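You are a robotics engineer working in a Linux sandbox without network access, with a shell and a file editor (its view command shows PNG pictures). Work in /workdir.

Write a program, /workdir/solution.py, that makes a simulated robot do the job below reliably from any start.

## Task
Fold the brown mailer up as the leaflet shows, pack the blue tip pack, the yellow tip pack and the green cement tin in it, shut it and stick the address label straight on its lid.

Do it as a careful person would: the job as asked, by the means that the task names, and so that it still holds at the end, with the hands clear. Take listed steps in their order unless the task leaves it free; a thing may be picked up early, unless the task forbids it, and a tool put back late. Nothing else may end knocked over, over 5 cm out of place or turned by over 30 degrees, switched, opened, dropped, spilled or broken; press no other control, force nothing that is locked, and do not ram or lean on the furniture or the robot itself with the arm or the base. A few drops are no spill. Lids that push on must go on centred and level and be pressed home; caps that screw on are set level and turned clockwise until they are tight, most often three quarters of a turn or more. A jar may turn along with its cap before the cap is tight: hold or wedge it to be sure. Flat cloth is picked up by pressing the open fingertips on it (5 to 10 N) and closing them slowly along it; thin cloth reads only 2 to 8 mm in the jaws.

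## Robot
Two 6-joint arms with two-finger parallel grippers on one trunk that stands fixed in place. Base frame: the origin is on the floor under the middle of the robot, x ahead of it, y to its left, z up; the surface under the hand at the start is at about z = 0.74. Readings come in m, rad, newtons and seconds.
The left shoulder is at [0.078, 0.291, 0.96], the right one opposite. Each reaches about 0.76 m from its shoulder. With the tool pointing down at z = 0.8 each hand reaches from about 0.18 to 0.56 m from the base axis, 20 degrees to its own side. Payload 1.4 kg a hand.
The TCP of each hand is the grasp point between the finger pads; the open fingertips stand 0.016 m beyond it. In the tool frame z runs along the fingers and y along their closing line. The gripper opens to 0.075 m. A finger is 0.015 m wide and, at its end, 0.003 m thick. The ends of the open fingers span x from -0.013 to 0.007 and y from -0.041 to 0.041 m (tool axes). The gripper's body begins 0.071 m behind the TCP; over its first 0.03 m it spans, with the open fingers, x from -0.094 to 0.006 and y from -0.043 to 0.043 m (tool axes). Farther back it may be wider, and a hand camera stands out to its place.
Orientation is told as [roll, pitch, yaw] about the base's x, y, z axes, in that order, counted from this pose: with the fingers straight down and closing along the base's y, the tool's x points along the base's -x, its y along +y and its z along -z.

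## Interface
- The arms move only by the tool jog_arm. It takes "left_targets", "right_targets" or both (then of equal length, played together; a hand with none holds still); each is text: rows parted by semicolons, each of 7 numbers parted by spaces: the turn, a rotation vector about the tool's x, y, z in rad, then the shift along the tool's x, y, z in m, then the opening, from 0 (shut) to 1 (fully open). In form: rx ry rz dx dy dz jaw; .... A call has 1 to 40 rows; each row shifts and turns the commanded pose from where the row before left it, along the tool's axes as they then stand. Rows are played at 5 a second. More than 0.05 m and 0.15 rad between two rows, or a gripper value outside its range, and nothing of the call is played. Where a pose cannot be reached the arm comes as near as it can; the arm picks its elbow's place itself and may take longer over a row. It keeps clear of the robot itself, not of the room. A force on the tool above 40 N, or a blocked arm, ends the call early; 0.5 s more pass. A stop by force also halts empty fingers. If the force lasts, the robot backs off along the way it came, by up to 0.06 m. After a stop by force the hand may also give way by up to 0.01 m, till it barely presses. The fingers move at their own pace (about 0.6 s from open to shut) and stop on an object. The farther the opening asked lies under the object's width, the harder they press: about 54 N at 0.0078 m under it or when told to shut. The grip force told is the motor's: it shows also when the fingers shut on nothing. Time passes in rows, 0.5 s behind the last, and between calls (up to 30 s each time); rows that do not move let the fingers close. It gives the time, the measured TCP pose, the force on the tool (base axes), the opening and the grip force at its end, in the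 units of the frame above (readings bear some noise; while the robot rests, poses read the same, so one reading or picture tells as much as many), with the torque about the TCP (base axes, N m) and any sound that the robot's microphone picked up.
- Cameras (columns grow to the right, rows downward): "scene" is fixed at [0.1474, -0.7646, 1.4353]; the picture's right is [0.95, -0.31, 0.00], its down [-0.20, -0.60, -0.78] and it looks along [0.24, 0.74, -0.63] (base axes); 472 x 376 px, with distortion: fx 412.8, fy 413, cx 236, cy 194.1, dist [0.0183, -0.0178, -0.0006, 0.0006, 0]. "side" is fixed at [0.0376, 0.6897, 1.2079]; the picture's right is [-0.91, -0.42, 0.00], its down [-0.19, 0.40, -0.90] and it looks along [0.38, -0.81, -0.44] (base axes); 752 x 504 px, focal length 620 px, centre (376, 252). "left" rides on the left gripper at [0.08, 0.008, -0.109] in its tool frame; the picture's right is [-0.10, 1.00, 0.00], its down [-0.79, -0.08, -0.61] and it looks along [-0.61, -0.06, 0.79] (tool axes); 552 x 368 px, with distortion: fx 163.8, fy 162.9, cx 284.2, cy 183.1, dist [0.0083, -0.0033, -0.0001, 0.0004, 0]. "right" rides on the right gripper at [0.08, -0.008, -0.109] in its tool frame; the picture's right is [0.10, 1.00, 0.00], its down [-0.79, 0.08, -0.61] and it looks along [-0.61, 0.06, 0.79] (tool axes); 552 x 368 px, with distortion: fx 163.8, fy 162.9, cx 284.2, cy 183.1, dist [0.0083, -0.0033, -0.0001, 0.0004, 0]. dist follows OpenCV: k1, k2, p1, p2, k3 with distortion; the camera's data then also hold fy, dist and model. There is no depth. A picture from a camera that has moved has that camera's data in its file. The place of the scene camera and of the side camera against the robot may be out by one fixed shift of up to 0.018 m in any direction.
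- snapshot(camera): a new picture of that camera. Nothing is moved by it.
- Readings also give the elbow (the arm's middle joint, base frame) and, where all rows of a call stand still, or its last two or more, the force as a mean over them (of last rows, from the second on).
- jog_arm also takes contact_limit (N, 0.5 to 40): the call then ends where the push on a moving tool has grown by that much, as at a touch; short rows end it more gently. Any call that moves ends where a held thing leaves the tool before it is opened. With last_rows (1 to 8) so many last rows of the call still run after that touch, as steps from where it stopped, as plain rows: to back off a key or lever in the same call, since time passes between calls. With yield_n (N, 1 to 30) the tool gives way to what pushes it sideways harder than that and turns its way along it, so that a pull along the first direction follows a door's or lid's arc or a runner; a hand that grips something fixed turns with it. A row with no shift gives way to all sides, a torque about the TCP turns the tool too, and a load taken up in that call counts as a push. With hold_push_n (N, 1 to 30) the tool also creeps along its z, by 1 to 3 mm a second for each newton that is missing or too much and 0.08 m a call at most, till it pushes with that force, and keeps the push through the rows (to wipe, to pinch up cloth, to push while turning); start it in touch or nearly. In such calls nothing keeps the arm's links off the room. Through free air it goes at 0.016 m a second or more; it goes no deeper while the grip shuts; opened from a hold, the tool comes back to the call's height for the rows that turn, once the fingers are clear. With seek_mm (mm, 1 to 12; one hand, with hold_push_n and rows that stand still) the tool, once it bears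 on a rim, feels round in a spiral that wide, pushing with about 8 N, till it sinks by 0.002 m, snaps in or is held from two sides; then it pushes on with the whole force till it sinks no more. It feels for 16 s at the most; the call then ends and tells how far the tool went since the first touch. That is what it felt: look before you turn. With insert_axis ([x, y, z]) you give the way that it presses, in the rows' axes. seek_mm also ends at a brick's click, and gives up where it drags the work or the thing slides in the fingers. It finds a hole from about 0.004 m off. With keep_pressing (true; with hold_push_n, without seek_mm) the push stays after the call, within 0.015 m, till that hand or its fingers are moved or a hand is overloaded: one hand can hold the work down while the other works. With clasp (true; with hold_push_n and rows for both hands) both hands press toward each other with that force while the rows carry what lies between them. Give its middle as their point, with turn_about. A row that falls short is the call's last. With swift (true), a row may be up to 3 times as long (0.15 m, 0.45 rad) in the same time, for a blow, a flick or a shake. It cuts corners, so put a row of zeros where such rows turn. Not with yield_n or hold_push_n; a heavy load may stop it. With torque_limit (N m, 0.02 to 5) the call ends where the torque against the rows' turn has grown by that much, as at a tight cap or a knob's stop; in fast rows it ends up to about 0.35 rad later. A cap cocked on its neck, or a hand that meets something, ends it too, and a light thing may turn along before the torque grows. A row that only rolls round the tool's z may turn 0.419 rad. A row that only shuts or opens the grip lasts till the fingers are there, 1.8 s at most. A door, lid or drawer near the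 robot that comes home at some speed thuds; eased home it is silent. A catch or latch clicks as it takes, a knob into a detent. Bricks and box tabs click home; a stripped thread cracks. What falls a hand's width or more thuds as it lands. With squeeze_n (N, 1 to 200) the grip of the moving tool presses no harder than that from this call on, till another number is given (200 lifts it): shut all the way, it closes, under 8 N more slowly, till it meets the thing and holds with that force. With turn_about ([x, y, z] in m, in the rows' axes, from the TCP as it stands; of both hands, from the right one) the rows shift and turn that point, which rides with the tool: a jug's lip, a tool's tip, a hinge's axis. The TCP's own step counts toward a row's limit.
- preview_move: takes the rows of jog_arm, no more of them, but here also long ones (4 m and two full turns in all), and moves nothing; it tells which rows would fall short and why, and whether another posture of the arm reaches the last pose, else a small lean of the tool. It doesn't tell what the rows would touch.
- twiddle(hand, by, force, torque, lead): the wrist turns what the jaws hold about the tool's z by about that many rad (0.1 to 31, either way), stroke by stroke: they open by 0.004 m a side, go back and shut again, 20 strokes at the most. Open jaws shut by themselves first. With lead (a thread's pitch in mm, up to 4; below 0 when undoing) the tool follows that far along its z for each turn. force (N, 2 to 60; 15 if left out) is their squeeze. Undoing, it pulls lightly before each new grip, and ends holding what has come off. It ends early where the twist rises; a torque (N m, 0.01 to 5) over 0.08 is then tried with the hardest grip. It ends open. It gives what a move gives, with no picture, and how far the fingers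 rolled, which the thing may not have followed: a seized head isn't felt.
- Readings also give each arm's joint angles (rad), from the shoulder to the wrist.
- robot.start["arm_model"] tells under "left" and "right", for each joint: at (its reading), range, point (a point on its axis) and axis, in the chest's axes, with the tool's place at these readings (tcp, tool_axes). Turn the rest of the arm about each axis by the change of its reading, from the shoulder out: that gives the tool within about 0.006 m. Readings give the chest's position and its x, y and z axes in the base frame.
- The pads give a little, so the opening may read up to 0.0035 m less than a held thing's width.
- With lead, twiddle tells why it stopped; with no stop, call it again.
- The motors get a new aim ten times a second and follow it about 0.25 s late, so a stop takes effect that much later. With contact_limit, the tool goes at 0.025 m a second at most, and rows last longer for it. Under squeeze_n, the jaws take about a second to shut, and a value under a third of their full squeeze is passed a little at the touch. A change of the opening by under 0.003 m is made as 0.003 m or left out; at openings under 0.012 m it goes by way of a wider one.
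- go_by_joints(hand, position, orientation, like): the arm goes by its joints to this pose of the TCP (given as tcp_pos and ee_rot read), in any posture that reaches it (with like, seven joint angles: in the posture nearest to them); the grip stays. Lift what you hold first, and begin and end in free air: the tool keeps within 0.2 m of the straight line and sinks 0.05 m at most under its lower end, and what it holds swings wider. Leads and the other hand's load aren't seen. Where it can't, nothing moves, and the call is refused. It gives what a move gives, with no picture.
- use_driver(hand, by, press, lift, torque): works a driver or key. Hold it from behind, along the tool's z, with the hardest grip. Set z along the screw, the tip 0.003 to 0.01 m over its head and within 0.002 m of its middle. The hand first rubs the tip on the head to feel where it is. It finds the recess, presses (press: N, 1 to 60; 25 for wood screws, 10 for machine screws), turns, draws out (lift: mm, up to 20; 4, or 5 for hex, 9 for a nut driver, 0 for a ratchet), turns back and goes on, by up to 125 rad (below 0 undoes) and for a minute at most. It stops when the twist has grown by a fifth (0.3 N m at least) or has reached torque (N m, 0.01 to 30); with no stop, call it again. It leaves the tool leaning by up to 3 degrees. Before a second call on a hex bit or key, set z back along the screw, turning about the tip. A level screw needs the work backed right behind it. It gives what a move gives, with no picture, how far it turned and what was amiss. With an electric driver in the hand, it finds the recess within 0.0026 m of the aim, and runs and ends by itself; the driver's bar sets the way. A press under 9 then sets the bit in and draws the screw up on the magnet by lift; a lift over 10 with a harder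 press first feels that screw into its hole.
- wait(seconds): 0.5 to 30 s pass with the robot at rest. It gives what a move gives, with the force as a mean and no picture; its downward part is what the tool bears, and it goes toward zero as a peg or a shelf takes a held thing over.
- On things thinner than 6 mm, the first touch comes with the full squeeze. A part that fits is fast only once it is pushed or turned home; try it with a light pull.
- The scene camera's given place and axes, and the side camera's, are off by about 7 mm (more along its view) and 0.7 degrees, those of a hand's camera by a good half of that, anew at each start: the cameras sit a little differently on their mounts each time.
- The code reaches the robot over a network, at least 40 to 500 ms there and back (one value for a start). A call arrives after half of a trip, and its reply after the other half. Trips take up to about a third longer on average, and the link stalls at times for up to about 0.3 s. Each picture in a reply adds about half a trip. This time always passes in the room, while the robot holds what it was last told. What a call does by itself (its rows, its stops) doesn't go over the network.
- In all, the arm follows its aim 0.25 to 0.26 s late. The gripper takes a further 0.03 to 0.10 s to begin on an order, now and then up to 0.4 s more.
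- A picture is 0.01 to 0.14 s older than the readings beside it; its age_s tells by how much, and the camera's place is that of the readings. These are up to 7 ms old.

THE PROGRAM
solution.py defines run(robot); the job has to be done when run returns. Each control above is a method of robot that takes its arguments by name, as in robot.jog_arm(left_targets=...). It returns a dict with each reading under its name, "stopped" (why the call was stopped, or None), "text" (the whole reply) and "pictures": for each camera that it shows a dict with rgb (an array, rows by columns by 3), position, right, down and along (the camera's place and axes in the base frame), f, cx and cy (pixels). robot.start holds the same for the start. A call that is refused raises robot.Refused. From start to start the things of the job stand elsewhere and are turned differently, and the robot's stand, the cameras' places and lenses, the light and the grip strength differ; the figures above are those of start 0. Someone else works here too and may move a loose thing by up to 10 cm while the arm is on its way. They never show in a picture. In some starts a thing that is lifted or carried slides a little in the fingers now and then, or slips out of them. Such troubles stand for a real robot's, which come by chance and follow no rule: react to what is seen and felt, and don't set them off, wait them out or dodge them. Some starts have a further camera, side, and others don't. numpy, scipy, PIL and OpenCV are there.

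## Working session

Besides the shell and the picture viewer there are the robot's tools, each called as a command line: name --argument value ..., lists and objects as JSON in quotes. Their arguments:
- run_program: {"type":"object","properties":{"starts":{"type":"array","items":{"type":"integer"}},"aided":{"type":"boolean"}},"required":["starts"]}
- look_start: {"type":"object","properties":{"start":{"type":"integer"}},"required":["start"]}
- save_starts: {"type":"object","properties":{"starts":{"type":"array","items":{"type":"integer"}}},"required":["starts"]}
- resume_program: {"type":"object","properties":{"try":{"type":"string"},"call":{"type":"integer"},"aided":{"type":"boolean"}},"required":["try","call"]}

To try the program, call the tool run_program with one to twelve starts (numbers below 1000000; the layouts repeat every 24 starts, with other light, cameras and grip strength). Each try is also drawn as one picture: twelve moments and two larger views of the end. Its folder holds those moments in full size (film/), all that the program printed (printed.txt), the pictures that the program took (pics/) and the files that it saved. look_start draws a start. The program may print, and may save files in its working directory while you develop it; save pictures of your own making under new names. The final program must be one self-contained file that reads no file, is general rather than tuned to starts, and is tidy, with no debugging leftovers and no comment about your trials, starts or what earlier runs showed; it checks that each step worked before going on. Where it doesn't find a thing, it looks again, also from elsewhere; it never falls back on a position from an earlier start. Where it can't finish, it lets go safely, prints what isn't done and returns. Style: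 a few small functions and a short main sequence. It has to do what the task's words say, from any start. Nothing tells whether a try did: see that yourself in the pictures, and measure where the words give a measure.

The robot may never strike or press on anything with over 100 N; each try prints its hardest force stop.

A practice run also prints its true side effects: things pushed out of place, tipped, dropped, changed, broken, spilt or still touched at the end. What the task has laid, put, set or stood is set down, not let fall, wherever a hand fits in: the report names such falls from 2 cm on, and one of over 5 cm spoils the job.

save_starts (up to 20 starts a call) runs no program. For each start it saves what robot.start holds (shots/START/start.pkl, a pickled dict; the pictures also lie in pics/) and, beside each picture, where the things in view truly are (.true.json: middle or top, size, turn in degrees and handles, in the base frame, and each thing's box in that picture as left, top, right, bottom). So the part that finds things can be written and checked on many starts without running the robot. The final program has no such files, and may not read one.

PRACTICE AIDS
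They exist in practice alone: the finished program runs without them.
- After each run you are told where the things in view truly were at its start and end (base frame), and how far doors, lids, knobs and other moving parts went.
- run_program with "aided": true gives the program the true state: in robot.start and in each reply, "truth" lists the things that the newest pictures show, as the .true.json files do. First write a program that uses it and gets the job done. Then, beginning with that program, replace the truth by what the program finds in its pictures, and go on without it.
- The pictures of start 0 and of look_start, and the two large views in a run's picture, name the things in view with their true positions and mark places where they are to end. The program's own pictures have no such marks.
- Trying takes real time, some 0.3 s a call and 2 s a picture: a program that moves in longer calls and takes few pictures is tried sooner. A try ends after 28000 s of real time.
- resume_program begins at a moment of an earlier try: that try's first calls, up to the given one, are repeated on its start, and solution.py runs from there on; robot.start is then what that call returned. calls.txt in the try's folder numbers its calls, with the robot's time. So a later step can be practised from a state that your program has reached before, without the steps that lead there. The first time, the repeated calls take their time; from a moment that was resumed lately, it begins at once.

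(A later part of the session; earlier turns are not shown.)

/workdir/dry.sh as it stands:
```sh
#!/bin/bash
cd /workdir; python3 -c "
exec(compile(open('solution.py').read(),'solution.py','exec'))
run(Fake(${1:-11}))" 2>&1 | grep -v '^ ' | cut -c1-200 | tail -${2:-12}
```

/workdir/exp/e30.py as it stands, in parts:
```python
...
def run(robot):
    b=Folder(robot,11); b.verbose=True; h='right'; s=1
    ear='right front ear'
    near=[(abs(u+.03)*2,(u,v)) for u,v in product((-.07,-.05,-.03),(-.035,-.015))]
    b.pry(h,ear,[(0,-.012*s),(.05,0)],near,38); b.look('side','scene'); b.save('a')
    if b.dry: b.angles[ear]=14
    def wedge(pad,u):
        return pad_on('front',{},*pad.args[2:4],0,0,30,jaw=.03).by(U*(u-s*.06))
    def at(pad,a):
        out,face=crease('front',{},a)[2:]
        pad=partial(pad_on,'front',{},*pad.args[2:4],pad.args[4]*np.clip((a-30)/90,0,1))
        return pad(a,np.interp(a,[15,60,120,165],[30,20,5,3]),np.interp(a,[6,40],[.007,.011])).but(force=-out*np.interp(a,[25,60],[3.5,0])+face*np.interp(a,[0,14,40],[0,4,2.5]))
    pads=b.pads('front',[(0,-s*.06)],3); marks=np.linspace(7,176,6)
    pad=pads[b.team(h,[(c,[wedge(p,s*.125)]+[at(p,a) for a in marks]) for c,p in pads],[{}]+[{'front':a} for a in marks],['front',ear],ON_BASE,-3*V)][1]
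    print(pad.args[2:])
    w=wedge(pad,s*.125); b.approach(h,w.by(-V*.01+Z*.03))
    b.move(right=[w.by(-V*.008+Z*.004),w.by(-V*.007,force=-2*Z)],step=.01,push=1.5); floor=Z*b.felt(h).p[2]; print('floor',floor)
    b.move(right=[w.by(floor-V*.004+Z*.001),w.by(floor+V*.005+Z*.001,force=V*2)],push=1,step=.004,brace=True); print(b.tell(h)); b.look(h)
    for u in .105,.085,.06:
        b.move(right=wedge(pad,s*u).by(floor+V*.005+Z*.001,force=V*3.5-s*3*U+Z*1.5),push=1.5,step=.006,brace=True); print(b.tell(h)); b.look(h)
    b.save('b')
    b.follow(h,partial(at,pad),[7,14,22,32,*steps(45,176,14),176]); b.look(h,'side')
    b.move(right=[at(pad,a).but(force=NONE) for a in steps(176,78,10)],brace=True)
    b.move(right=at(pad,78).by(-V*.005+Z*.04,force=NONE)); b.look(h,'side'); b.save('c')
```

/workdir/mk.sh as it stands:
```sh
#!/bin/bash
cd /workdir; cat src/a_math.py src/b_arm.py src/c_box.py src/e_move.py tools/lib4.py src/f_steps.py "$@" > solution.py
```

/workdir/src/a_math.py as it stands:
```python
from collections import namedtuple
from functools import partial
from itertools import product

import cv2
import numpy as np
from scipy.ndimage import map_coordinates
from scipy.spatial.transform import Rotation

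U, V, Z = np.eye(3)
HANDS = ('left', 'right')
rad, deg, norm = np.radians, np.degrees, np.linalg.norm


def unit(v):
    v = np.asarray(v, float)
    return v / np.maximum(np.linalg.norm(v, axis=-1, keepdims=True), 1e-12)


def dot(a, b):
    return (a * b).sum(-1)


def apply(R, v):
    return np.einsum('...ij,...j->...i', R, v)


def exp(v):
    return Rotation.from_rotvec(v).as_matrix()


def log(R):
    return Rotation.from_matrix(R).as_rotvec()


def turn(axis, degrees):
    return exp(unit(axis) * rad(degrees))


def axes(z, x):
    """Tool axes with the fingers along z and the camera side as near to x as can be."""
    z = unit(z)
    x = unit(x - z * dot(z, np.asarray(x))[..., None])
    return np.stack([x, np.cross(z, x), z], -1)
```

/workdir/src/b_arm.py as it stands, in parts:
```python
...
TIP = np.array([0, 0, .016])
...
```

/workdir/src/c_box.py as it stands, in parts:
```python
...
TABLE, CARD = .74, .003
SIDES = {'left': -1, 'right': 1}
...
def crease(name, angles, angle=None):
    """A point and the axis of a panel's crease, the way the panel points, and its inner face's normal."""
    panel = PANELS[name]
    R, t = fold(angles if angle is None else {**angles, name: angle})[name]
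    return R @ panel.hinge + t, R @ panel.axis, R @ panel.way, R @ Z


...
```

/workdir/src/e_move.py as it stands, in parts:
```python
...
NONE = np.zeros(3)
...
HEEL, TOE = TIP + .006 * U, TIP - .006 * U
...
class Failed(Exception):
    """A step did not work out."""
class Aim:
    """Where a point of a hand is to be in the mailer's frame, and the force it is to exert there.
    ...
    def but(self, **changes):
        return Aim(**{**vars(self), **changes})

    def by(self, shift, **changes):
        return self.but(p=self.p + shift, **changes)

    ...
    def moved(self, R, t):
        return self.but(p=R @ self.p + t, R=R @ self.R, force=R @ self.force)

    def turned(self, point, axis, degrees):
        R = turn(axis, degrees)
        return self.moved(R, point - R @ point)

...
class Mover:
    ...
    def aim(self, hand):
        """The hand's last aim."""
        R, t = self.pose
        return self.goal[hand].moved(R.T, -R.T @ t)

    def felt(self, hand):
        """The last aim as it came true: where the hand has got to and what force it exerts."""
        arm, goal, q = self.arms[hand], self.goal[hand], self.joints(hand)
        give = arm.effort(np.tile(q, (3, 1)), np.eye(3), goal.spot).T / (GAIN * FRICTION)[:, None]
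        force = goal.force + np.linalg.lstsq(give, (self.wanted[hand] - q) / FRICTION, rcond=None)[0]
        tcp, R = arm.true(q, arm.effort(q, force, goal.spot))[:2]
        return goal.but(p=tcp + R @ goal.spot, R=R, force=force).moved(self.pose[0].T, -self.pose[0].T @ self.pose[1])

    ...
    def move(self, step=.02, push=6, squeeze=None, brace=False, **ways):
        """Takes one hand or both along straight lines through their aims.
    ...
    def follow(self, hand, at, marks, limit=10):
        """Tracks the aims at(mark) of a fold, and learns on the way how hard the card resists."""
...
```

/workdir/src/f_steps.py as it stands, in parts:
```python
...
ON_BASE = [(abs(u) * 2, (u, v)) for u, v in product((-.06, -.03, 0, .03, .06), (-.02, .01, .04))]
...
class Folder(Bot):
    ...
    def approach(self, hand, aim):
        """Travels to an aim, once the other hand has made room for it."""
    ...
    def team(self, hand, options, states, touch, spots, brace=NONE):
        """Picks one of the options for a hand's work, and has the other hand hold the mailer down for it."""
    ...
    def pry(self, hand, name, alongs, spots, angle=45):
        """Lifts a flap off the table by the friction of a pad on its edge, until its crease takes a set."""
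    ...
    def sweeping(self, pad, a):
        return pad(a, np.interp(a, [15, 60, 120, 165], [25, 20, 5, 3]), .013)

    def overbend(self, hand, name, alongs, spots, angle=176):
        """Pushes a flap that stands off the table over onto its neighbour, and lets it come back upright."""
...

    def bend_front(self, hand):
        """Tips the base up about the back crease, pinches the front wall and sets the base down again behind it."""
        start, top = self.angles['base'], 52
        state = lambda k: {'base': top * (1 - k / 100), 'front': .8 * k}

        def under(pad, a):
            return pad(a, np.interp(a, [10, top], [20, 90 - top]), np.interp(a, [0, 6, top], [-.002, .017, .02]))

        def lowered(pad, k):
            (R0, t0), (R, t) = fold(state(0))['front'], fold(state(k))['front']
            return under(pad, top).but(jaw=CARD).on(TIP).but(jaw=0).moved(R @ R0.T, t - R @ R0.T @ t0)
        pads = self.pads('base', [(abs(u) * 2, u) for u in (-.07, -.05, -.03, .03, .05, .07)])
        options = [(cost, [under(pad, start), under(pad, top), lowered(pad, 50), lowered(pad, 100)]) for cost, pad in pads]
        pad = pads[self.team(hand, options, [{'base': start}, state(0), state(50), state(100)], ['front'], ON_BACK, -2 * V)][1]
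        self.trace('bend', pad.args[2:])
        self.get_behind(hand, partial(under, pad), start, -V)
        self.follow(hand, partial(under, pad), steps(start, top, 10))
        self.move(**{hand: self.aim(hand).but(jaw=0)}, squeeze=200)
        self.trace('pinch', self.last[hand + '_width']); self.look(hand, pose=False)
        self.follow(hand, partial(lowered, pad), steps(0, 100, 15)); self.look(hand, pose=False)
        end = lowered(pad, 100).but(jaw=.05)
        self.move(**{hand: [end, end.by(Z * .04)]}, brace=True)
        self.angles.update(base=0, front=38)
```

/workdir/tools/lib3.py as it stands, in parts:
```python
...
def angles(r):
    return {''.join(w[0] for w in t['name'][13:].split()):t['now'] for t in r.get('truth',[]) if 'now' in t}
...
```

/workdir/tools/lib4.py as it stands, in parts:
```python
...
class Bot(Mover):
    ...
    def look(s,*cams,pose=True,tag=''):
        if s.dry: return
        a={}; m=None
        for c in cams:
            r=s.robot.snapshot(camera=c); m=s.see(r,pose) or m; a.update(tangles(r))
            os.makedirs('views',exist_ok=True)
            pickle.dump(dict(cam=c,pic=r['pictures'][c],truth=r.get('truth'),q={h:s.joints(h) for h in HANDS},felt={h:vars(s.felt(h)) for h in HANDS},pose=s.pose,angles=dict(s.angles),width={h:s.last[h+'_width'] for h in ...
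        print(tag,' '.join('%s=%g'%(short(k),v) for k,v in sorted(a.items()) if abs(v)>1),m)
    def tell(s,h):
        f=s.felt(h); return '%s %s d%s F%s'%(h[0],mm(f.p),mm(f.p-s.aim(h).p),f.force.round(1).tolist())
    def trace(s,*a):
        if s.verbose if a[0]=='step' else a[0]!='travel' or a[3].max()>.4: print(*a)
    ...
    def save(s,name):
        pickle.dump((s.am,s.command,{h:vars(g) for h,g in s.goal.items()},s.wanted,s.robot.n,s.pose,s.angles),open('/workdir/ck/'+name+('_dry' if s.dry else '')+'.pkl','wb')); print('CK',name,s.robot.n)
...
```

View /workdir/v/t.png

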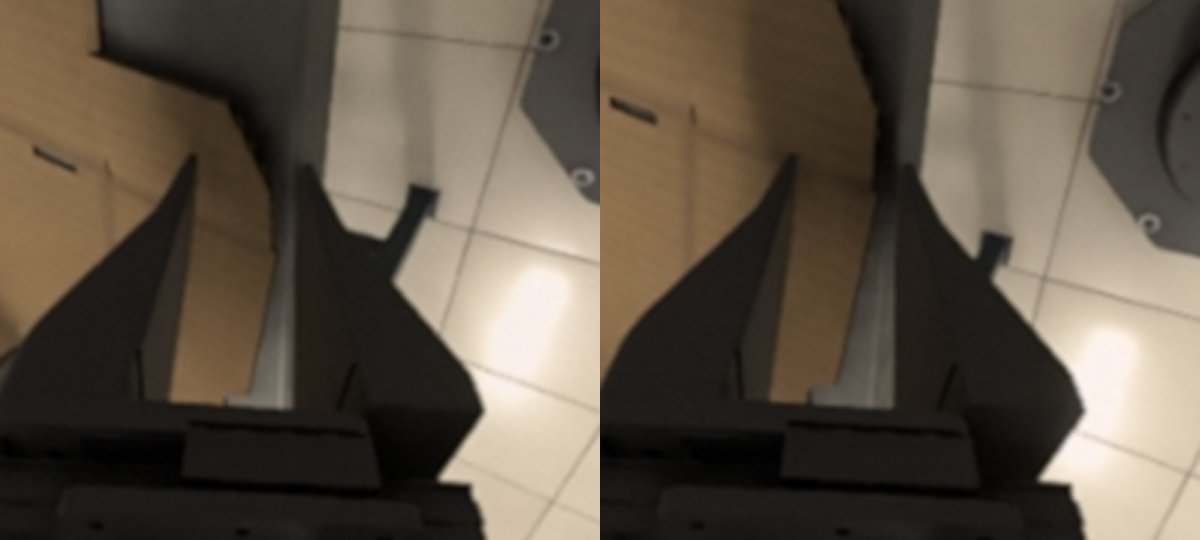

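View /workdir/v/layouts.png

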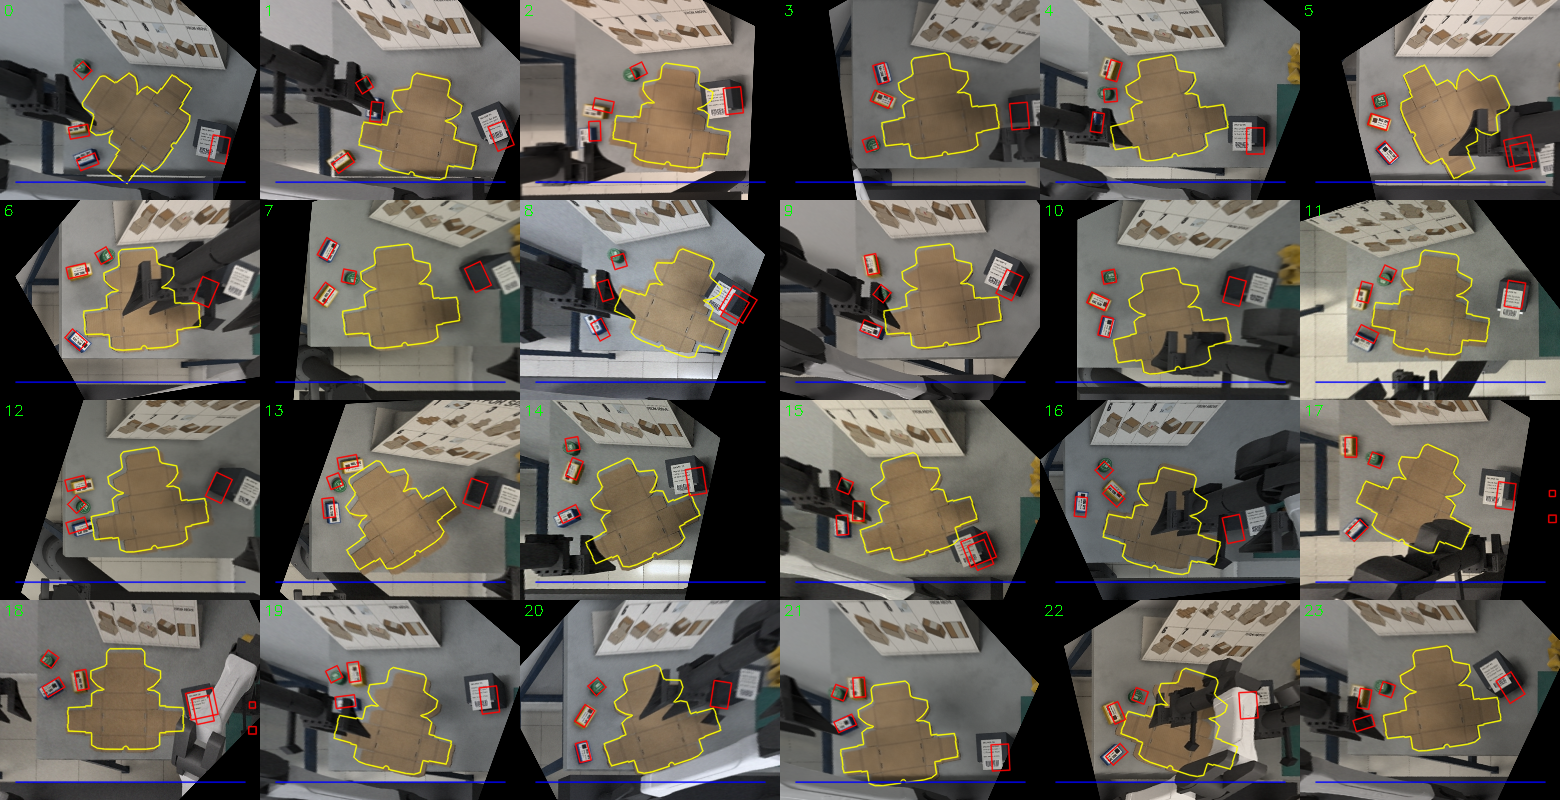

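```bash
cd /workdir && cat tools/layouts.py; cat tools/cam.py
```

```text
import json,glob,numpy as np,cv2,sys,pickle
sys.path.insert(0,'/workdir/tools')
from fit1 import outline
L={}
for s in range(24):
    d={}
    for f in glob.glob(f'/workdir/shots/{s}/pics/*.true.json'):
        for t in json.load(open(f))['things']: d[t['name']]=t
    L[s]=d
if __name__=='__main__':
  S=230; tiles=[]
  for s in range(24):
    W,Hh=260,200; px=lambda p:np.round(np.c_[W/2-np.array(p)[:,1]*S,Hh-(np.array(p)[:,0]-.08)*S]*8).astype(np.int32)
    # rectified scene picture as background
    j=json.load(open(f'/workdir/shots/{s}/pics/000_scene.json')); im=cv2.imread(f'/workdir/shots/{s}/pics/000_scene.png')
    st=pickle.load(open(f'/workdir/shots/{s}/start.pkl','rb')); c=st['pictures']['scene']; im=np.ascontiguousarray(c['rgb'][...,::-1])
    yy,xx=np.mgrid[:Hh,:W]; P=np.stack([(Hh-yy)/S+.08,(W/2-xx)/S,0*xx+.74],-1)-c['position']; z=P@np.array(c['along'])
    im=cv2.remap(im,(c['f']*(P@np.array(c['right']))/z+c['cx']).astype('f4'),(c['f']*(P@np.array(c['down']))/z+c['cy']).astype('f4'),cv2.INTER_LINEAR)
    for n,t in L[s].items():
        a=np.radians(t.get('yaw',0)); R=np.array([[np.cos(a),-np.sin(a)],[np.sin(a),np.cos(a)]])
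        if n=='brown mailer': P=outline()
        elif 'mailer' in n: continue
        else: P=np.array([[1,1],[1,-1],[-1,-1],[-1,1]])*t['size'][:2]/2
        cv2.polylines(im,[px(P@R.T+t['centre'][:2])],True,(0,255,255) if n=='brown mailer' else (0,0,255),1,cv2.LINE_AA,3)
    cv2.polylines(im,[px([[.16,.5],[.16,-.5]])],False,(255,0,0),1,cv2.LINE_AA,3); cv2.putText(im,str(s),(3,15),0,.5,(0,255,0),1); tiles.append(im)
  cv2.imwrite('/workdir/v/layouts.png',np.vstack([np.hstack(tiles[i:i+6]) for i in range(0,24,6)]))
import numpy as np
def project(c,P):
    X=(np.atleast_2d(P)-c['position'])@np.array([c['right'],c['down'],c['along']]).T
    z=np.maximum(X[:,2],1e-3); x,y=X[:,0]/z,X[:,1]/z
    k1,k2,p1,p2,k3=c.get('dist',np.zeros(5)); r=np.minimum(x*x+y*y,5); g=1+k1*r+k2*r*r+k3*r**3
    return np.c_[c['f']*(x*g+2*p1*x*y+p2*(r+2*x*x))+c['cx'],c.get('fy',c['f'])*(y*g+p1*(r+2*y*y)+2*p2*x*y)+c['cy']]
```

```bash
cd /workdir
cat >> src/f_steps.py <<'E'

    def drag(self, yaw, centre):
        """Slides the flat blank to a new place with a fingertip of each hand."""
        R, t = self.pose
        spin = (yaw - deg(log(R)[2]) + 180) % 360 - 180
        spots = np.array([[.135, 0, CARD], [.118, .09, CARD], [.118, -.09, CARD]])
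        spot = spots[abs(unit(spots) @ (turn(Z, spin / 2) @ R)[0]).argmin()]
        ways = {}
        for hand, s in SIDES.items():
            on = spot * [s, s, 1]
            places = [t + ([*centre, TABLE] - t) * k + turn(Z, spin * k) @ R @ on for k in np.linspace(0, 1, 6)]
            out = unit((places[3] - self.arms[hand].foot) * [1, 1, 0])
            pull = [2 * unit(b - a) for a, b in zip(places, places[1:])]
            ways[hand] = [Aim(p, axes(.3 * out - Z, -out), force=f - 6 * Z, point=HEEL).moved(R.T, -R.T @ t)
                          for p, f in zip(places, [NONE] + pull)]
            self.approach(hand, ways[hand][0].by(Z * .04, force=NONE))
        self.move(**{hand: [way[0].but(force=NONE), *way] for hand, way in ways.items()}, step=.01, push=3)
        self.move(**{hand: [way[-1].but(force=NONE), way[-1].by(Z * .06, force=NONE)] for hand, way in ways.items()})
E
python3 - <<'E'
s=open('exp/e30.py').read()
s=s.replace("    ear='right front ear'\n","    ear='right front ear'\n    b.drag(-90,(.418,0)); b.look('scene'); b.save('d')\n")
s=s.replace("""    w=wedge(pad,s*.125); b.approach(h,w.by(-V*.01+Z*.03))
    b.move(right=[w.by(-V*.008+Z*.004),w.by(-V*.007,force=-2*Z)],step=.01,push=1.5); floor=Z*b.felt(h).p[2]; print('floor',floor)
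""","""    w=wedge(pad,s*.125); b.approach(h,w.by(-V*.01+Z*.03))
    b.move(right=[w.by(-V*.006+Z*.004)],step=.01); print(b.tell(h)); floor=Z*(.0065-b.felt(h).p[2])
""")
open('exp/e30.py','w').write(s)
E
./mk.sh exp/e30.py && ./dry.sh 11 45 | grep -v step | head -8
```

```text
CK d 4
team right [-50, -15, 3] -25 [ 0.5  0.  -0.9] [0.786 0.027 0.046 0.057] [0.994 0.025 0.191 0.129] 0.046 0.037
pry right front ear (-0.012, 1, 0)
pried r [138, -83, 33] d[0, 0, 0] F[-6.4, 0.0, -2.4]
CK a 11
team right [-60, 40, 3] -20 [ 0.6 -0.3 -0.7] [0.688 0.02  0.02  0.045] [0.266 0.021 0.25  0.01 ] 0.043 0.057
(-0.06, -1, -36)
r [125, -134, 4] d[0, 0, 0] F[0.0, 0.0, 0.0]
```

run_program --starts '[11]' --aided true

```text
start 11: the program ran to its end; ended at 53 s after 32 calls; force stops 0; side effects: parcel is still touched; parcel front is still touched; parcel right front ear is still touched; picture: runs/055_start11/film.png
truly, at the start (base frame, m): brown mailer middle [0.421, -0.001, 0.741], turned -98.0 degrees; blue tip pack middle [0.369, 0.274, 0.749], turned -116.0 degrees; brown mailer inside top [0.425, -0.001, 0.743], turned -98.0 degrees; yellow tip pack middle [0.551, 0.285, 0.749], turned 166.0 degrees; green cement tin middle [0.632, 0.184, 0.748], turned 66.0 degrees; address label middle [0.54, -0.367, 0.815], turned -99.0 degrees; brown mailer right front ear middle [0.313, -0.107, 0.741], turned to -0.0 degrees (shut 90.0, open 0.0); brown mailer right outer wall middle [0.402, -0.135, 0.741], turned to -0.0 degrees (shut 90.0, open 0.0); brown mailer right wall top middle [0.396, -0.174, 0.741], turned to 0.0 degrees (shut 90.0, open 0.0); brown mailer right inner wall middle [0.391, -0.213, 0.741], turned to 0.0 degrees (shut 90.0,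 open 0.0); brown mailer front wall middle [0.329, 0.012, 0.741], turned to -0.0 degrees (shut 90.0, open 0.0); brown mailer right back ear middle [0.495, -0.133, 0.741], turned to 0.0 degrees (shut 90.0, open 0.0); brown mailer back wall middle [0.513, -0.014, 0.741], turned to -0.0 degrees (shut 90.0, open 0.0); brown mailer left front ear middle [0.347, 0.131, 0.741], turned to -0.0 degrees (shut 90.0, open 0.0); brown mailer right lid wing middle [0.587, -0.139, 0.741], turned to 0.0 degrees (shut 90.0, open 0.0); brown mailer left outer wall middle [0.439, 0.133, 0.741], turned to -0.0 degrees (shut 90.0, open 0.0)
truly, at the end (base frame, m): brown mailer middle [0.416, 0.009, 0.742], turned -99.0 degrees; blue tip pack middle [0.368, 0.274, 0.749], turned -117.0 degrees; brown mailer inside top [0.42, 0.009, 0.743], turned -99.0 degrees; yellow tip pack middle [0.551, 0.285, 0.749], turned 166.0 degrees; green cement tin middle [0.632, 0.184, 0.748], turned 66.0 degrees; address label middle [0.54, -0.367, 0.815], turned -99.0 degrees; brown mailer right front ear middle [0.317, -0.096, 0.767], turned to 19.1 degrees (shut 90.0, open 0.0); brown mailer left back ear middle [0.524, 0.114, 0.742], turned to 0.0 degrees (shut 90.0, open 0.0); brown mailer left outer wall middle [0.436, 0.143, 0.742], turned to 0.2 degrees (shut 90.0, open 0.0); brown mailer back wall middle [0.508, -0.005, 0.741], turned to 0.2 degrees (shut 90.0, open 0.0); brown mailer front wall middle [0.329, 0.022, 0.761], turned to 31.1 degrees (shut 90.0, open 0.0); brown mailer left wall top middle [0.442, 0.182, 0.742], turned to 0.1 degrees (shut 90.0, open 0.0); brown mailer right outer wall middle [0.396, -0.124, 0.742], turned to 0.0 degrees (shut 90.0, open 0.0); brown mailer left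 front ear middle [0.348, 0.141, 0.76], turned to 0.0 degrees (shut 90.0, open 0.0); brown mailer right wall top middle [0.39, -0.164, 0.742], turned to 0.1 degrees (shut 90.0, open 0.0); brown mailer left lid wing middle [0.615, 0.095, 0.742], turned to 0.0 degrees (shut 90.0, open 0.0)
truly, parts that move: brown mailer right front ear turns from 90 (shut) to 0 (open) degrees: -0 at the start, -0 to 41.8 on the way, 19.1 at the end; brown mailer right outer wall turns from 90 (shut) to 0 (open) degrees: -0 at the start, -0 to -0 on the way, 0 at the end; brown mailer right wall top turns from 90 (shut) to 0 (open) degrees: 0 at the start, 0 to 0.1 on the way, 0.1 at the end; brown mailer right inner wall turns from 90 (shut) to 0 (open) degrees: 0 at the start, 0 to 0 on the way, -0 at the end; brown mailer front wall turns from 90 (shut) to 0 (open) degrees: -0 at the start, -0 to 31.1 on the way, 31.1 at the end; brown mailer right back ear turns from 90 (shut) to 0 (open) degrees: 0 at the start, 0 to 0 on the way, 0 at the end; brown mailer back wall turns from 90 (shut) to 0 (open) degrees: -0 at the start, -0 to 0.8 on the way, 0.2 at the end; brown mailer left front ear turns from 90 (shut) to 0 (open) degrees: -0 at the start, -0 to -0 on the way, 0 at the end
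  ([0.42, 0.001, 0.742], -94.0, 0)
CK d 5
team right [-50, -35, 3] -25 [ 0.5 -0.  -0.9] [0.786 0.027 0.053 0.057] [0.991 0.026 0.166 0.129] 0.046 0.039
pry right front ear (-0.012, 1, 0)
pried r [135, -83, 35] d[-2, 0, 2] F[-5.9, 0.1, -3.6]
 rfe=16.4 ([0.42, 0.001, 0.741], -94.0, 0)
 rfe=16.4 ([0.42, 0.001, 0.741], -94.0, 0)
CK a 15
team right [-60, 40, 3] -20 [ 0.6 -0.3 -0.7] [0.63  0.02  0.023 0.044] [0.262 0.021 0.245 0.01 ] 0.041 0.067
(-0.06, -1, -36)
r [126, -134, 5] d[1, 0, 1] F[0.0, 0.2, -0.5]
r [125, -122, 5] d[0, 1, 2] F[-0.1, 2.4, -1.9]
 rfe=15.9 ([0.421, 0.0, 0.741], -93.0, 0)
r [113, -125, 3] d[8, -2, 0] F[-3.6, 3.7, 1.1]
 f=1.3 rfe=22.5 ([0.421, 0.0, 0.741], -93.0, 0)
r [105, -126, 3] d[20, -3, 0] F[-5.1, 3.6, 0.6]
 f=3.4 rfe=18.6 ([0.421, 0.0, 0.741], -93.0, 0)
r [100, -131, 3] d[40, -8, 0] F[-7.4, 4.5, 0.4]
 f=2.4 rfe=18.1 ([0.419, 0.003, 0.741], -95.0, 0)
CK b 28
step 14 r [104, -126, 10] d[44, -3, 0] F[-5.4, 4.0, 3.4]
step 22 r [99, -129, 14] d[39, -10, -5] F[-7.3, 5.4, 3.0]
step 32 r [100, -131, 21] d[40, -18, -8] F[-8.0, 6.8, 3.5]
step 45 r [100, -123, 37] d[40, -20, -4] F[-8.1, 9.1, 0.4]
 follow 176 r [100, -123, 37] d[40, -20, -4] F[-8.1, 9.1, 0.4]
FAILED the card is jammed
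```

```bash
cd /workdir
python3 - <<'E'
s=open('src/f_steps.py').read()
a=s.index("    def bend_front"); b=s.index("    def drag")
s=s[:a]+'''    def start_front(self, hand, spots):
        """Gets a fingertip under a raised front ear and lifts the front wall by the ear's root."""
        s = SIDES[hand]

        def at(pad, a):
            out, face = crease('front', {}, a)[2:]
            return pad(a, 30 - .2 * a, .006).but(force=-3 * out + face * np.interp(a, [0, 14, 40], [0, 4, 2.5]))
        pads = self.pads('front', [(0, -s * .104)], 20)
        pad = pads[self.team(hand, [(cost, [at(pad, 5), at(pad, 50)]) for cost, pad in pads], [{}, {'front': 50}],
                             ['front', hand + ' front ear'], spots, -3 * V)][1]
        entry = pad(0, 30).by(s * .018 * U + Z * .0035)
        self.approach(hand, entry.by(-V * .01 + Z * .03))
        self.move(**{hand: entry.by(-V * .006)}, step=.01)
        entry = entry.by(Z * (entry.p[2] - self.felt(hand).p[2]))
        self.move(**{hand: [entry.by(V * .005, force=2 * V), entry.by(V * .005 - s * .018 * U, force=3 * V - s * 3 * U + Z)]},
                  step=.005, push=1, brace=True)
        self.trace('wedged', self.tell(hand))
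        self.follow(hand, partial(at, pad), [5, 12, 22, 35, 50])
        self.move(**{hand: [pad(25, 25, .006), pad(25, 25).by(-V * .015), pad(25, 25).by(-V * .02 + Z * .03)]}, brace=True)

'''+s[b:]
s=s.replace("""        self.move(**{hand: [way[-1].but(force=NONE), way[-1].by(Z * .06, force=NONE)] for hand, way in ways.items()})
""","""        self.trace('drag', self.tell('left'), self.tell('right'))
        self.move(**{hand: way[-1].by((way[-1].p - self.felt(hand).p) * [1, 1, 0]) for hand, way in ways.items()})
        self.trace('drag', self.tell('left'), self.tell('right'))
        self.move(**{hand: [way[-1].but(force=NONE), way[-1].by(Z * .06, force=NONE)] for hand, way in ways.items()})
""")
s=s.replace("""        return pad(a, np.interp(a, [15, 60, 120, 165], [25, 20, 5, 3]), .013)""","""        return pad(a, np.interp(a, [15, 60, 120, 165], [25, 20, 5, 3]), .013)""")
open('src/f_steps.py','w').write(s)
E
cat > exp/e30.py <<'E'


@guard
def run(robot):
    b=Folder(robot,11); b.verbose=False; h='right'; s=1
    ear='right front ear'
    def D(n,a):
        if b.dry: b.angles[n]=a
    b.drag(-90,(.418,0)); b.look('scene'); b.save('d')
    near=[(abs(u+.03)*2,(u,v)) for u,v in product((-.07,-.05,-.03),(-.035,-.015))]
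    b.pry(h,ear,[(0,-.012*s),(.05,0)],near,33); D(ear,13); b.save('a')
    b.start_front(h,near); b.look(h,'side'); D('front',20); b.save('b'); b.verbose=True
    b.overbend(h,'front',[(abs(u)*2,u) for u in(-.07,-.05,-.03,.03,.05,.07)],ON_BASE); b.look(h,'side','scene'); b.save('c')
E
./mk.sh exp/e30.py && ./dry.sh 11 45 | grep -v step | head -18
```

```text
drag l [-134, -22, 3] d[0, 0, 0] F[0.2, -2.0, -6.0] r [133, 16, 3] d[0, 0, 0] F[-0.4, 2.0, -6.0]
drag l [-134, -22, 3] d[0, 0, 0] F[0.2, -2.0, -6.0] r [133, 16, 3] d[0, 0, 0] F[-0.4, 2.0, -6.0]
CK d 5
team right [-50, -15, 3] -25 [ 0.5  0.  -0.9] [0.828 0.027 0.046 0.057] [0.994 0.025 0.191 0.129] 0.05 0.04
pry right front ear (-0.012, 1, 0)
pried r [140, -83, 29] d[0, 0, 0] F[-6.5, -0.0, -1.9]
CK a 12
team right [-50, -15, 3] -25 [ 0.5  0.  -0.9] [0.79  0.022 0.027 0.051] [0.994 0.024 0.19  0.015] 0.028 0.038
wedged r [104, -123, 4] d[0, 0, 0] F[-3.0, 3.0, 1.0]
CK b 20
team right [-60, 40, 3] -24 [ 0.1 -0.2 -1. ] [0.379 0.031 0.037 0.01 ] [0.341 0.018 0.225 0.018] 0.036 0.063
overbend front (-0.07, -1, -36)
CK c 40
```

run_program --starts '[11]' --aided true

```text
start 11: the program ran to its end; ended at 62 s after 32 calls; force stops 1, the hardest at 40 N; side effects: none; picture: runs/056_start11/film.png
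truly, at the start (base frame, m): brown mailer middle [0.421, -0.001, 0.741], turned -98.0 degrees; blue tip pack middle [0.369, 0.274, 0.749], turned -116.0 degrees; brown mailer inside top [0.425, -0.001, 0.743], turned -98.0 degrees; yellow tip pack middle [0.551, 0.285, 0.749], turned 166.0 degrees; green cement tin middle [0.632, 0.184, 0.748], turned 66.0 degrees; address label middle [0.54, -0.367, 0.815], turned -99.0 degrees; brown mailer right front ear middle [0.313, -0.107, 0.741], turned to -0.0 degrees (shut 90.0, open 0.0); brown mailer right outer wall middle [0.402, -0.135, 0.741], turned to -0.0 degrees (shut 90.0, open 0.0); brown mailer right wall top middle [0.396, -0.174, 0.741], turned to 0.0 degrees (shut 90.0, open 0.0); brown mailer right inner wall middle [0.391, -0.213, 0.741], turned to 0.0 degrees (shut 90.0, open 0.0); brown mailer front wall middle [0.329, 0.012, 0.741], turned to -0.0 degrees (shut 90.0, open 0.0); brown mailer right back ear middle [0.495, -0.133, 0.741], turned to 0.0 degrees (shut 90.0, open 0.0); brown mailer back wall middle [0.513, -0.014, 0.741], turned to -0.0 degrees (shut 90.0, open 0.0); brown mailer left front ear middle [0.347, 0.131, 0.741], turned to -0.0 degrees (shut 90.0, open 0.0); brown mailer right lid wing middle [0.587, -0.139, 0.741], turned to 0.0 degrees (shut 90.0, open 0.0); brown mailer left outer wall middle [0.439, 0.133, 0.741], turned to -0.0 degrees (shut 90.0, open 0.0)
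truly, at the end (base frame, m): brown mailer middle [0.421, 0.002, 0.741], turned -91.0 degrees; blue tip pack middle [0.362, 0.277, 0.749], turned -121.0 degrees; brown mailer inside top [0.425, 0.001, 0.743], turned -91.0 degrees; yellow tip pack middle [0.551, 0.285, 0.749], turned 166.0 degrees; green cement tin middle [0.632, 0.184, 0.748], turned 66.0 degrees; address label middle [0.54, -0.367, 0.815], turned -99.0 degrees; brown mailer right front ear middle [0.326, -0.116, 0.746], turned to 9.3 degrees (shut 90.0, open 0.0); brown mailer left back ear middle [0.515, 0.119, 0.742], turned to 0.0 degrees (shut 90.0, open 0.0); brown mailer front wall middle [0.328, 0.004, 0.742], turned to 0.0 degrees (shut 90.0, open 0.0); brown mailer left outer wall middle [0.424, 0.136, 0.742], turned to 0.0 degrees (shut 90.0, open 0.0); brown mailer back wall middle [0.514, -0.001, 0.741], turned to -0.0 degrees (shut 90.0, open 0.0); brown mailer left wall top middle [0.425, 0.176, 0.742], turned to 0.1 degrees (shut 90.0, open 0.0); brown mailer left front ear middle [0.332, 0.124, 0.742], turned to 0.0 degrees (shut 90.0, open 0.0); brown mailer left lid wing middle [0.607, 0.111, 0.742], turned to 0.0 degrees (shut 90.0, open 0.0); brown mailer right outer wall middle [0.417, -0.133, 0.742], turned to 0.0 degrees (shut 90.0, open 0.0); brown mailer left inner wall middle [0.426, 0.216, 0.742], turned to 0.1 degrees (shut 90.0, open 0.0)
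truly, parts that move: brown mailer right front ear turns from 90 (shut) to 0 (open) degrees: -0 at the start, -0 to 33.6 on the way, 9.3 at the end; brown mailer right outer wall turns from 90 (shut) to 0 (open) degrees: -0 at the start, -0 to -0 on the way, 0 at the end; brown mailer right wall top turns from 90 (shut) to 0 (open) degrees: 0 at the start, 0 to 0.1 on the way, 0.1 at the end; brown mailer right inner wall turns from 90 (shut) to 0 (open) degrees: 0 at the start, 0 to 0 on the way, -0 at the end; brown mailer front wall turns from 90 (shut) to 0 (open) degrees: -0 at the start, -0 to -0 on the way, 0 at the end; brown mailer right back ear turns from 90 (shut) to 0 (open) degrees: 0 at the start, 0 to 0 on the way, 0 at the end; brown mailer back wall turns from 90 (shut) to 0 (open) degrees: -0 at the start, -0 to -0 on the way, -0 at the end; brown mailer left front ear turns from 90 (shut) to 0 (open) degrees: -0 at the start, -0 to -0 on the way, 0 at the end
drag l [-133, -15, 4] d[1, 7, 1] F[0.1, -2.9, -5.5] r [135, 7, 2] d[2, -9, -1] F[-0.6, 3.1, -6.8]
drag l [-133, -21, 4] d[2, 8, 1] F[0.1, -2.9, -5.5] r [134, 15, 2] d[3, -9, -1] F[-0.5, 3.3, -7.0]
  ([0.42, 0.002, 0.742], -92.0, 0)
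CK d 6
team right [-50, -35, 3] -25 [ 0.5 -0.  -0.9] [0.822 0.027 0.058 0.057] [0.991 0.026 0.164 0.128] 0.049 0.044
pry right front ear (-0.012, 1, 0)
pried r [139, -84, 29] d[-1, -1, 1] F[-6.1, 0.2, -2.2]
 rfe=11.4 ([0.42, 0.002, 0.741], -92.0, 0)
CK a 14
team right [-50, -15, 3] -25 [ 0.4 -0.3 -0.9] [0.704 0.022 0.027 0.05 ] [0.395 0.025 0.172 0.017] 0.038 0.044
wedged r [101, -124, 4] d[-3, -1, 0] F[-2.6, 3.7, 0.4]
 follow 50 r [103, -101, 47] d[-1, 1, -2] F[0.2, -0.3, 0.4]
 rfe=9.3 ([0.421, 0.002, 0.741], -92.0, 0)
CK b 27
team right [-60, 40, 3] -20 [ 0.6 -0.3 -0.7] [0.496 0.01  0.029 0.011] [0.261 0.021 0.244 0.012] 0.028 0.075
overbend front (-0.07, -1, -24)
NOTE 32 stopped in row 5 (right hand): the force on the tool passed its limit at 40 N (the readings are from after the stop); the commanded pose is now the measured one
FAILED a move was cut short: stopped in row 5 (right hand): the force on the tool passed its limit at 40 N (the readings are from after the stop); the commanded pose is now the measured one
```

```bash
cd /workdir && python3 - <<'E'
s=open('src/f_steps.py').read()
s=s.replace("entry = pad(0, 30).by(s * .018 * U + Z * .0035)","entry = pad(0, 30).by(s * .022 * U + Z * .003)")
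s=s.replace("entry.by(V * .005 - s * .018 * U,","entry.by(V * .005 - s * .021 * U,")
s=s.replace("pull = [2 * unit(b - a)","pull = [3 * unit(b - a)")
s=s.replace("""        return pad(a, np.interp(a, [15, 60, 120, 165], [25, 20, 5, 3]), .013)""","""        aim = pad(a, np.interp(a, [15, 60, 120, 165], [25, 20, 5, 3]), .013)
        return aim.by(Z * max(.002 - aim.p[2], 0))""")
open('src/f_steps.py','w').write(s)
E
cat >> tools/lib4.py <<'E'
def staged(start,first,last,*stages):
    "stages: (name, f); resumes from the checkpoint named first"
    @guard
    def run(robot):
        names=[n for n,f in stages]; dry=isinstance(robot,Fake)
        b=Folder(robot,start,first)
        for n,f in stages[names.index(first)+1 if first else 0:]:
            f(b); b.save(n)
            if n==last: break
    return run
def D(b,**k):
    if b.dry: b.angles.update({n.replace('_',' '):a for n,a in k.items()})
E
cat > exp/s.py <<'E'


NEAR=[(abs(u+.03)*2,(u,v)) for u,v in product((-.07,-.05,-.03),(-.035,-.015))]
def s_drag(b): b.drag(-90,(.418,0)); b.look('scene')
def s_ear(b): b.pry('right','right front ear',[(0,-.012),(.05,0)],NEAR,42); D(b,right_front_ear=17)
def s_start(b):
    b.start_front('right',NEAR); b.look('right','side'); D(b,front=20)
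    if b.angles['front']<10: raise Failed('flat')
def s_over(b): b.verbose=True; b.overbend('right','front',[(abs(u)*2,u) for u in(-.07,-.05,-.03,.03,.05,.07)],ON_BASE); b.look('right','side','scene'); b.verbose=False
STAGES=[('d',s_drag),('a',s_ear),('b',s_start),('c',s_over)]
E
cat > go.sh <<'E'
#!/bin/bash
# go.sh start first last
cd /workdir; f=$2; [ "$f" = - ] && f=None || f="'$f'"
echo "run=staged($1,$f,'$3',*STAGES)" > /tmp/tail.py; ./mk.sh exp/s.py /tmp/tail.py; ./dry.sh $1 ${4:-30} | grep -v '^step'
E
chmod +x go.sh; ./go.sh 11 d c
```

```text
team right [-50, -35, 3] -25 [ 0.5 -0.  -0.9] [0.754 0.027 0.058 0.057] [0.991 0.026 0.164 0.128] 0.041 0.037
pry right front ear (-0.012, 1, 0)
pried r [135, -83, 36] d[0, 0, 0] F[-6.2, 0.0, -2.9]
CK a 13
team right [-50, -15, 3] -25 [ 0.4 -0.3 -0.9] [0.704 0.022 0.027 0.052] [0.395 0.025 0.172 0.017] 0.038 0.044
wedged r [105, -123, 3] d[0, 0, 0] F[-3.0, 3.0, 1.0]
CK b 24
team right [-60, 40, 3] -25 [ 0.1 -0.2 -1. ] [0.364 0.031 0.039 0.009] [0.407 0.019 0.218 0.021] 0.04 0.067
overbend front (-0.07, -1, -36)
CK c 44
```

resume_program --try "runs/056_start11" --call 6 --aided true

```text
start 11: the program ran to its end; ended at 79 s after 35 calls; force stops 0; side effects: parcel is still touched; parcel front is still touched; picture: runs/057_start11/film.png
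truly, at the start (base frame, m): brown mailer middle [0.421, -0.001, 0.741], turned -98.0 degrees; blue tip pack middle [0.369, 0.274, 0.749], turned -116.0 degrees; brown mailer inside top [0.425, -0.001, 0.743], turned -98.0 degrees; yellow tip pack middle [0.551, 0.285, 0.749], turned 166.0 degrees; green cement tin middle [0.632, 0.184, 0.748], turned 66.0 degrees; address label middle [0.54, -0.367, 0.815], turned -99.0 degrees; brown mailer right front ear middle [0.313, -0.107, 0.741], turned to -0.0 degrees (shut 90.0, open 0.0); brown mailer right outer wall middle [0.402, -0.135, 0.741], turned to -0.0 degrees (shut 90.0, open 0.0); brown mailer right wall top middle [0.396, -0.174, 0.741], turned to 0.0 degrees (shut 90.0, open 0.0); brown mailer right inner wall middle [0.391, -0.213, 0.741], turned to 0.0 degrees (shut 90.0, open 0.0); brown mailer front wall middle [0.329, 0.012, 0.741], turned to -0.0 degrees (shut 90.0, open 0.0); brown mailer right back ear middle [0.495, -0.133, 0.741], turned to 0.0 degrees (shut 90.0, open 0.0); brown mailer back wall middle [0.513, -0.014, 0.741], turned to -0.0 degrees (shut 90.0, open 0.0); brown mailer left front ear middle [0.347, 0.131, 0.741], turned to -0.0 degrees (shut 90.0, open 0.0); brown mailer right lid wing middle [0.587, -0.139, 0.741], turned to 0.0 degrees (shut 90.0, open 0.0); brown mailer left outer wall middle [0.439, 0.133, 0.741], turned to -0.0 degrees (shut 90.0, open 0.0)
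truly, at the end (base frame, m): brown mailer middle [0.422, 0.001, 0.744], turned -91.0 degrees; blue tip pack middle [0.362, 0.277, 0.749], turned -122.0 degrees; brown mailer inside top [0.426, 0.001, 0.746], turned -91.0 degrees; yellow tip pack middle [0.551, 0.285, 0.749], turned 166.0 degrees; green cement tin middle [0.632, 0.184, 0.748], turned 66.0 degrees; address label middle [0.54, -0.367, 0.815], turned -99.0 degrees; brown mailer right front ear middle [0.384, -0.117, 0.777], turned to 18.7 degrees (shut 90.0, open 0.0); brown mailer front wall middle [0.378, 0.002, 0.778], turned to 110.8 degrees (shut 90.0, open 0.0); brown mailer back wall middle [0.515, 0.0, 0.744], turned to -0.0 degrees (shut 90.0, open 0.0); brown mailer left back ear middle [0.515, 0.12, 0.742], turned to 1.4 degrees (shut 90.0, open 0.0); brown mailer left outer wall middle [0.424, 0.136, 0.742], turned to 1.5 degrees (shut 90.0, open 0.0); brown mailer right outer wall middle [0.42, -0.134, 0.744], turned to -5.5 degrees (shut 90.0, open 0.0); brown mailer left front ear middle [0.38, 0.122, 0.774], turned to 0.0 degrees (shut 90.0, open 0.0); brown mailer left wall top middle [0.424, 0.176, 0.742], turned to 0.1 degrees (shut 90.0, open 0.0); brown mailer right wall top middle [0.42, -0.174, 0.741], turned to 4.1 degrees (shut 90.0, open 0.0); brown mailer right back ear middle [0.512, -0.12, 0.747], turned to 0.0 degrees (shut 90.0, open 0.0)
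truly, parts that move: brown mailer right front ear turns from 90 (shut) to 0 (open) degrees: -0 at the start, -0 to 44.8 on the way, 18.7 at the end; brown mailer right outer wall turns from 90 (shut) to 0 (open) degrees: -0 at the start, -5.5 to -0 on the way, -5.5 at the end; brown mailer right wall top turns from 90 (shut) to 0 (open) degrees: 0 at the start, 0 to 4.1 on the way, 4.1 at the end; brown mailer right inner wall turns from 90 (shut) to 0 (open) degrees: 0 at the start, 0 to 0 on the way, -0 at the end; brown mailer front wall turns from 90 (shut) to 0 (open) degrees: -0 at the start, -0 to 110.8 on the way, 110.8 at the end; brown mailer right back ear turns from 90 (shut) to 0 (open) degrees: 0 at the start, 0 to 0 on the way, 0 at the end; brown mailer back wall turns from 90 (shut) to 0 (open) degrees: -0 at the start, -0 to 0.1 on the way, -0 at the end; brown mailer left front ear turns from 90 (shut) to 0 (open) degrees: -0 at the start, -0 to -0 on the way, 0 at the end
team right [-50, -35, 3] -25 [ 0.5 -0.  -0.9] [0.754 0.027 0.058 0.057] [0.991 0.026 0.164 0.128] 0.041 0.037
pry right front ear (-0.012, 1, 0)
pried r [133, -84, 37] d[-2, -1, 1] F[-5.6, 0.3, -3.2]
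 rfe=18.1 ([0.42, 0.002, 0.741], -92.0, 0)
CK a 14
team right [-50, -15, 3] -25 [ 0.4 -0.3 -0.9] [0.704 0.022 0.027 0.052] [0.395 0.025 0.172 0.017] 0.038 0.044
wedged r [110, -124, 2] d[5, -1, 0] F[-3.6, 3.6, -0.1]
 follow 50 r [111, -104, 48] d[7, -2, -2] F[-1.5, 3.7, 2.4]
 f=17.9 rfe=19.6 ([0.42, 0.002, 0.741], -92.0, 0)
CK b 27
team right [-60, 40, 3] -25 [ 0.1 -0.2 -1. ] [0.358 0.03  0.036 0.009] [0.407 0.019 0.218 0.021] 0.04 0.067
overbend front (-0.07, -1, -36)
step 31 r [73, -119, 20] d[3, -6, -5] F[1.0, -0.1, 2.1]
step 44 r [74, -112, 33] d[4, -8, -5] F[0.0, 1.9, 1.4]
step 57 r [75, -105, 40] d[5, -14, -8] F[0.5, 3.2, 1.9]
step 71 r [73, -75, 57] d[3, 2, 1] F[-1.0, 4.0, -0.8]
step 84 r [72, -61, 59] d[2, 3, 0] F[-0.8, 3.4, -0.7]
step 97 r [72, -49, 60] d[2, 1, 0] F[-0.6, 3.0, -0.5]
step 110 r [71, -46, 57] d[1, -9, 0] F[-1.2, 4.4, -3.3]
step 123 r [70, -45, 51] d[0, -20, 0] F[-1.3, 6.9, -5.8]
step 136 r [67, -37, 49] d[-3, -22, 7] F[-2.3, 9.5, -12.1]
 follow 176 r [67, -37, 49] d[-3, -22, 7] F[-2.3, 9.5, -12.1]
FAILED the card is jammed
```

```bash
cd /workdir
python3 - <<'E'
s=open('src/f_steps.py').read()
a=s.index("    def start_front"); b=s.index("    def drag")
s=s[:a]+'''    def start_front(self, hand, spots):
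        """Gets a fingertip under a raised front ear, lifts the front wall by the ear's root and sets the ear flat again."""
        s, ear = SIDES[hand], hand + ' front ear'

        def at(pad, a):
            out, face = crease('front', {}, a)[2:]
            return pad(a, np.interp(a, [20, 85], [28, 8]), .006).but(
                force=-out * np.interp(a, [40, 85], [3, 0]) + face * np.interp(a, [0, 14, 40], [0, 4, 2.5]))

        def pinched(pad, a):
            hinge, axis = crease(ear, {'front': 85})[:2]
            return pad(85, 5, .013, CARD).on(TIP).by(s * .011 * U, jaw=0).turned(hinge, axis, a)
        pads = self.pads('front', [(0, -s * .104)], 20)
        options = [(cost, [at(pad, 5), at(pad, 50), pinched(pad, -30)]) for cost, pad in pads]
        pad = pads[self.team(hand, options, [{}, {'front': 50}, {'front': 85}], ['front', ear], spots, -3 * V)][1]
        entry = pad(0, 30).by(s * .022 * U + Z * .003)
        self.approach(hand, entry.by(-V * .01 + Z * .03))
        self.move(**{hand: entry.by(-V * .006)}, step=.01)
        entry = entry.by(Z * (entry.p[2] - self.felt(hand).p[2]))
        self.move(**{hand: [entry.by(V * .005, force=2 * V), entry.by(V * .005 - s * .021 * U, force=3 * V - s * 3 * U + Z)]},
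                  step=.005, push=1, brace=True)
        self.trace('wedged', self.tell(hand))
        self.follow(hand, partial(at, pad), [5, 12, 22, 35, 50, 67, 85])
        self.move(**{hand: [pinched(pad, 0).but(jaw=.02), pinched(pad, 0)]}, step=.006, brace=True)
        self.trace('pinch', self.last[hand + '_width'], self.tell(hand))
        self.move(**{hand: [pinched(pad, a) for a in (-10, -20, -30)]}); self.look(hand)
        self.move(**{hand: [pinched(pad, -10), pinched(pad, -10).but(jaw=.04), pinched(pad, -10).by(Z * .035, jaw=.04)]})

'''+s[b:]
open('src/f_steps.py','w').write(s)
E
./go.sh 11 a c
```

```text
team right [-70, -15, 3] -25 [ 0.1 -0.2 -1. ] [0.713 0.022 0.028 0.043] [0.64  0.02  0.162 0.022] 0.032 0.046
wedged r [105, -123, 3] d[0, 0, 0] F[-3.0, 3.0, 1.0]
pinch 0.075 r [115, -62, 60] d[0, 0, 0] F[0.0, 0.0, 0.0]
CK b 29
team right [-60, 40, 3] -25 [ 0.1 -0.2 -1. ] [0.364 0.031 0.039 0.009] [0.407 0.019 0.218 0.021] 0.04 0.067
overbend front (-0.07, -1, -36)
CK c 50
```

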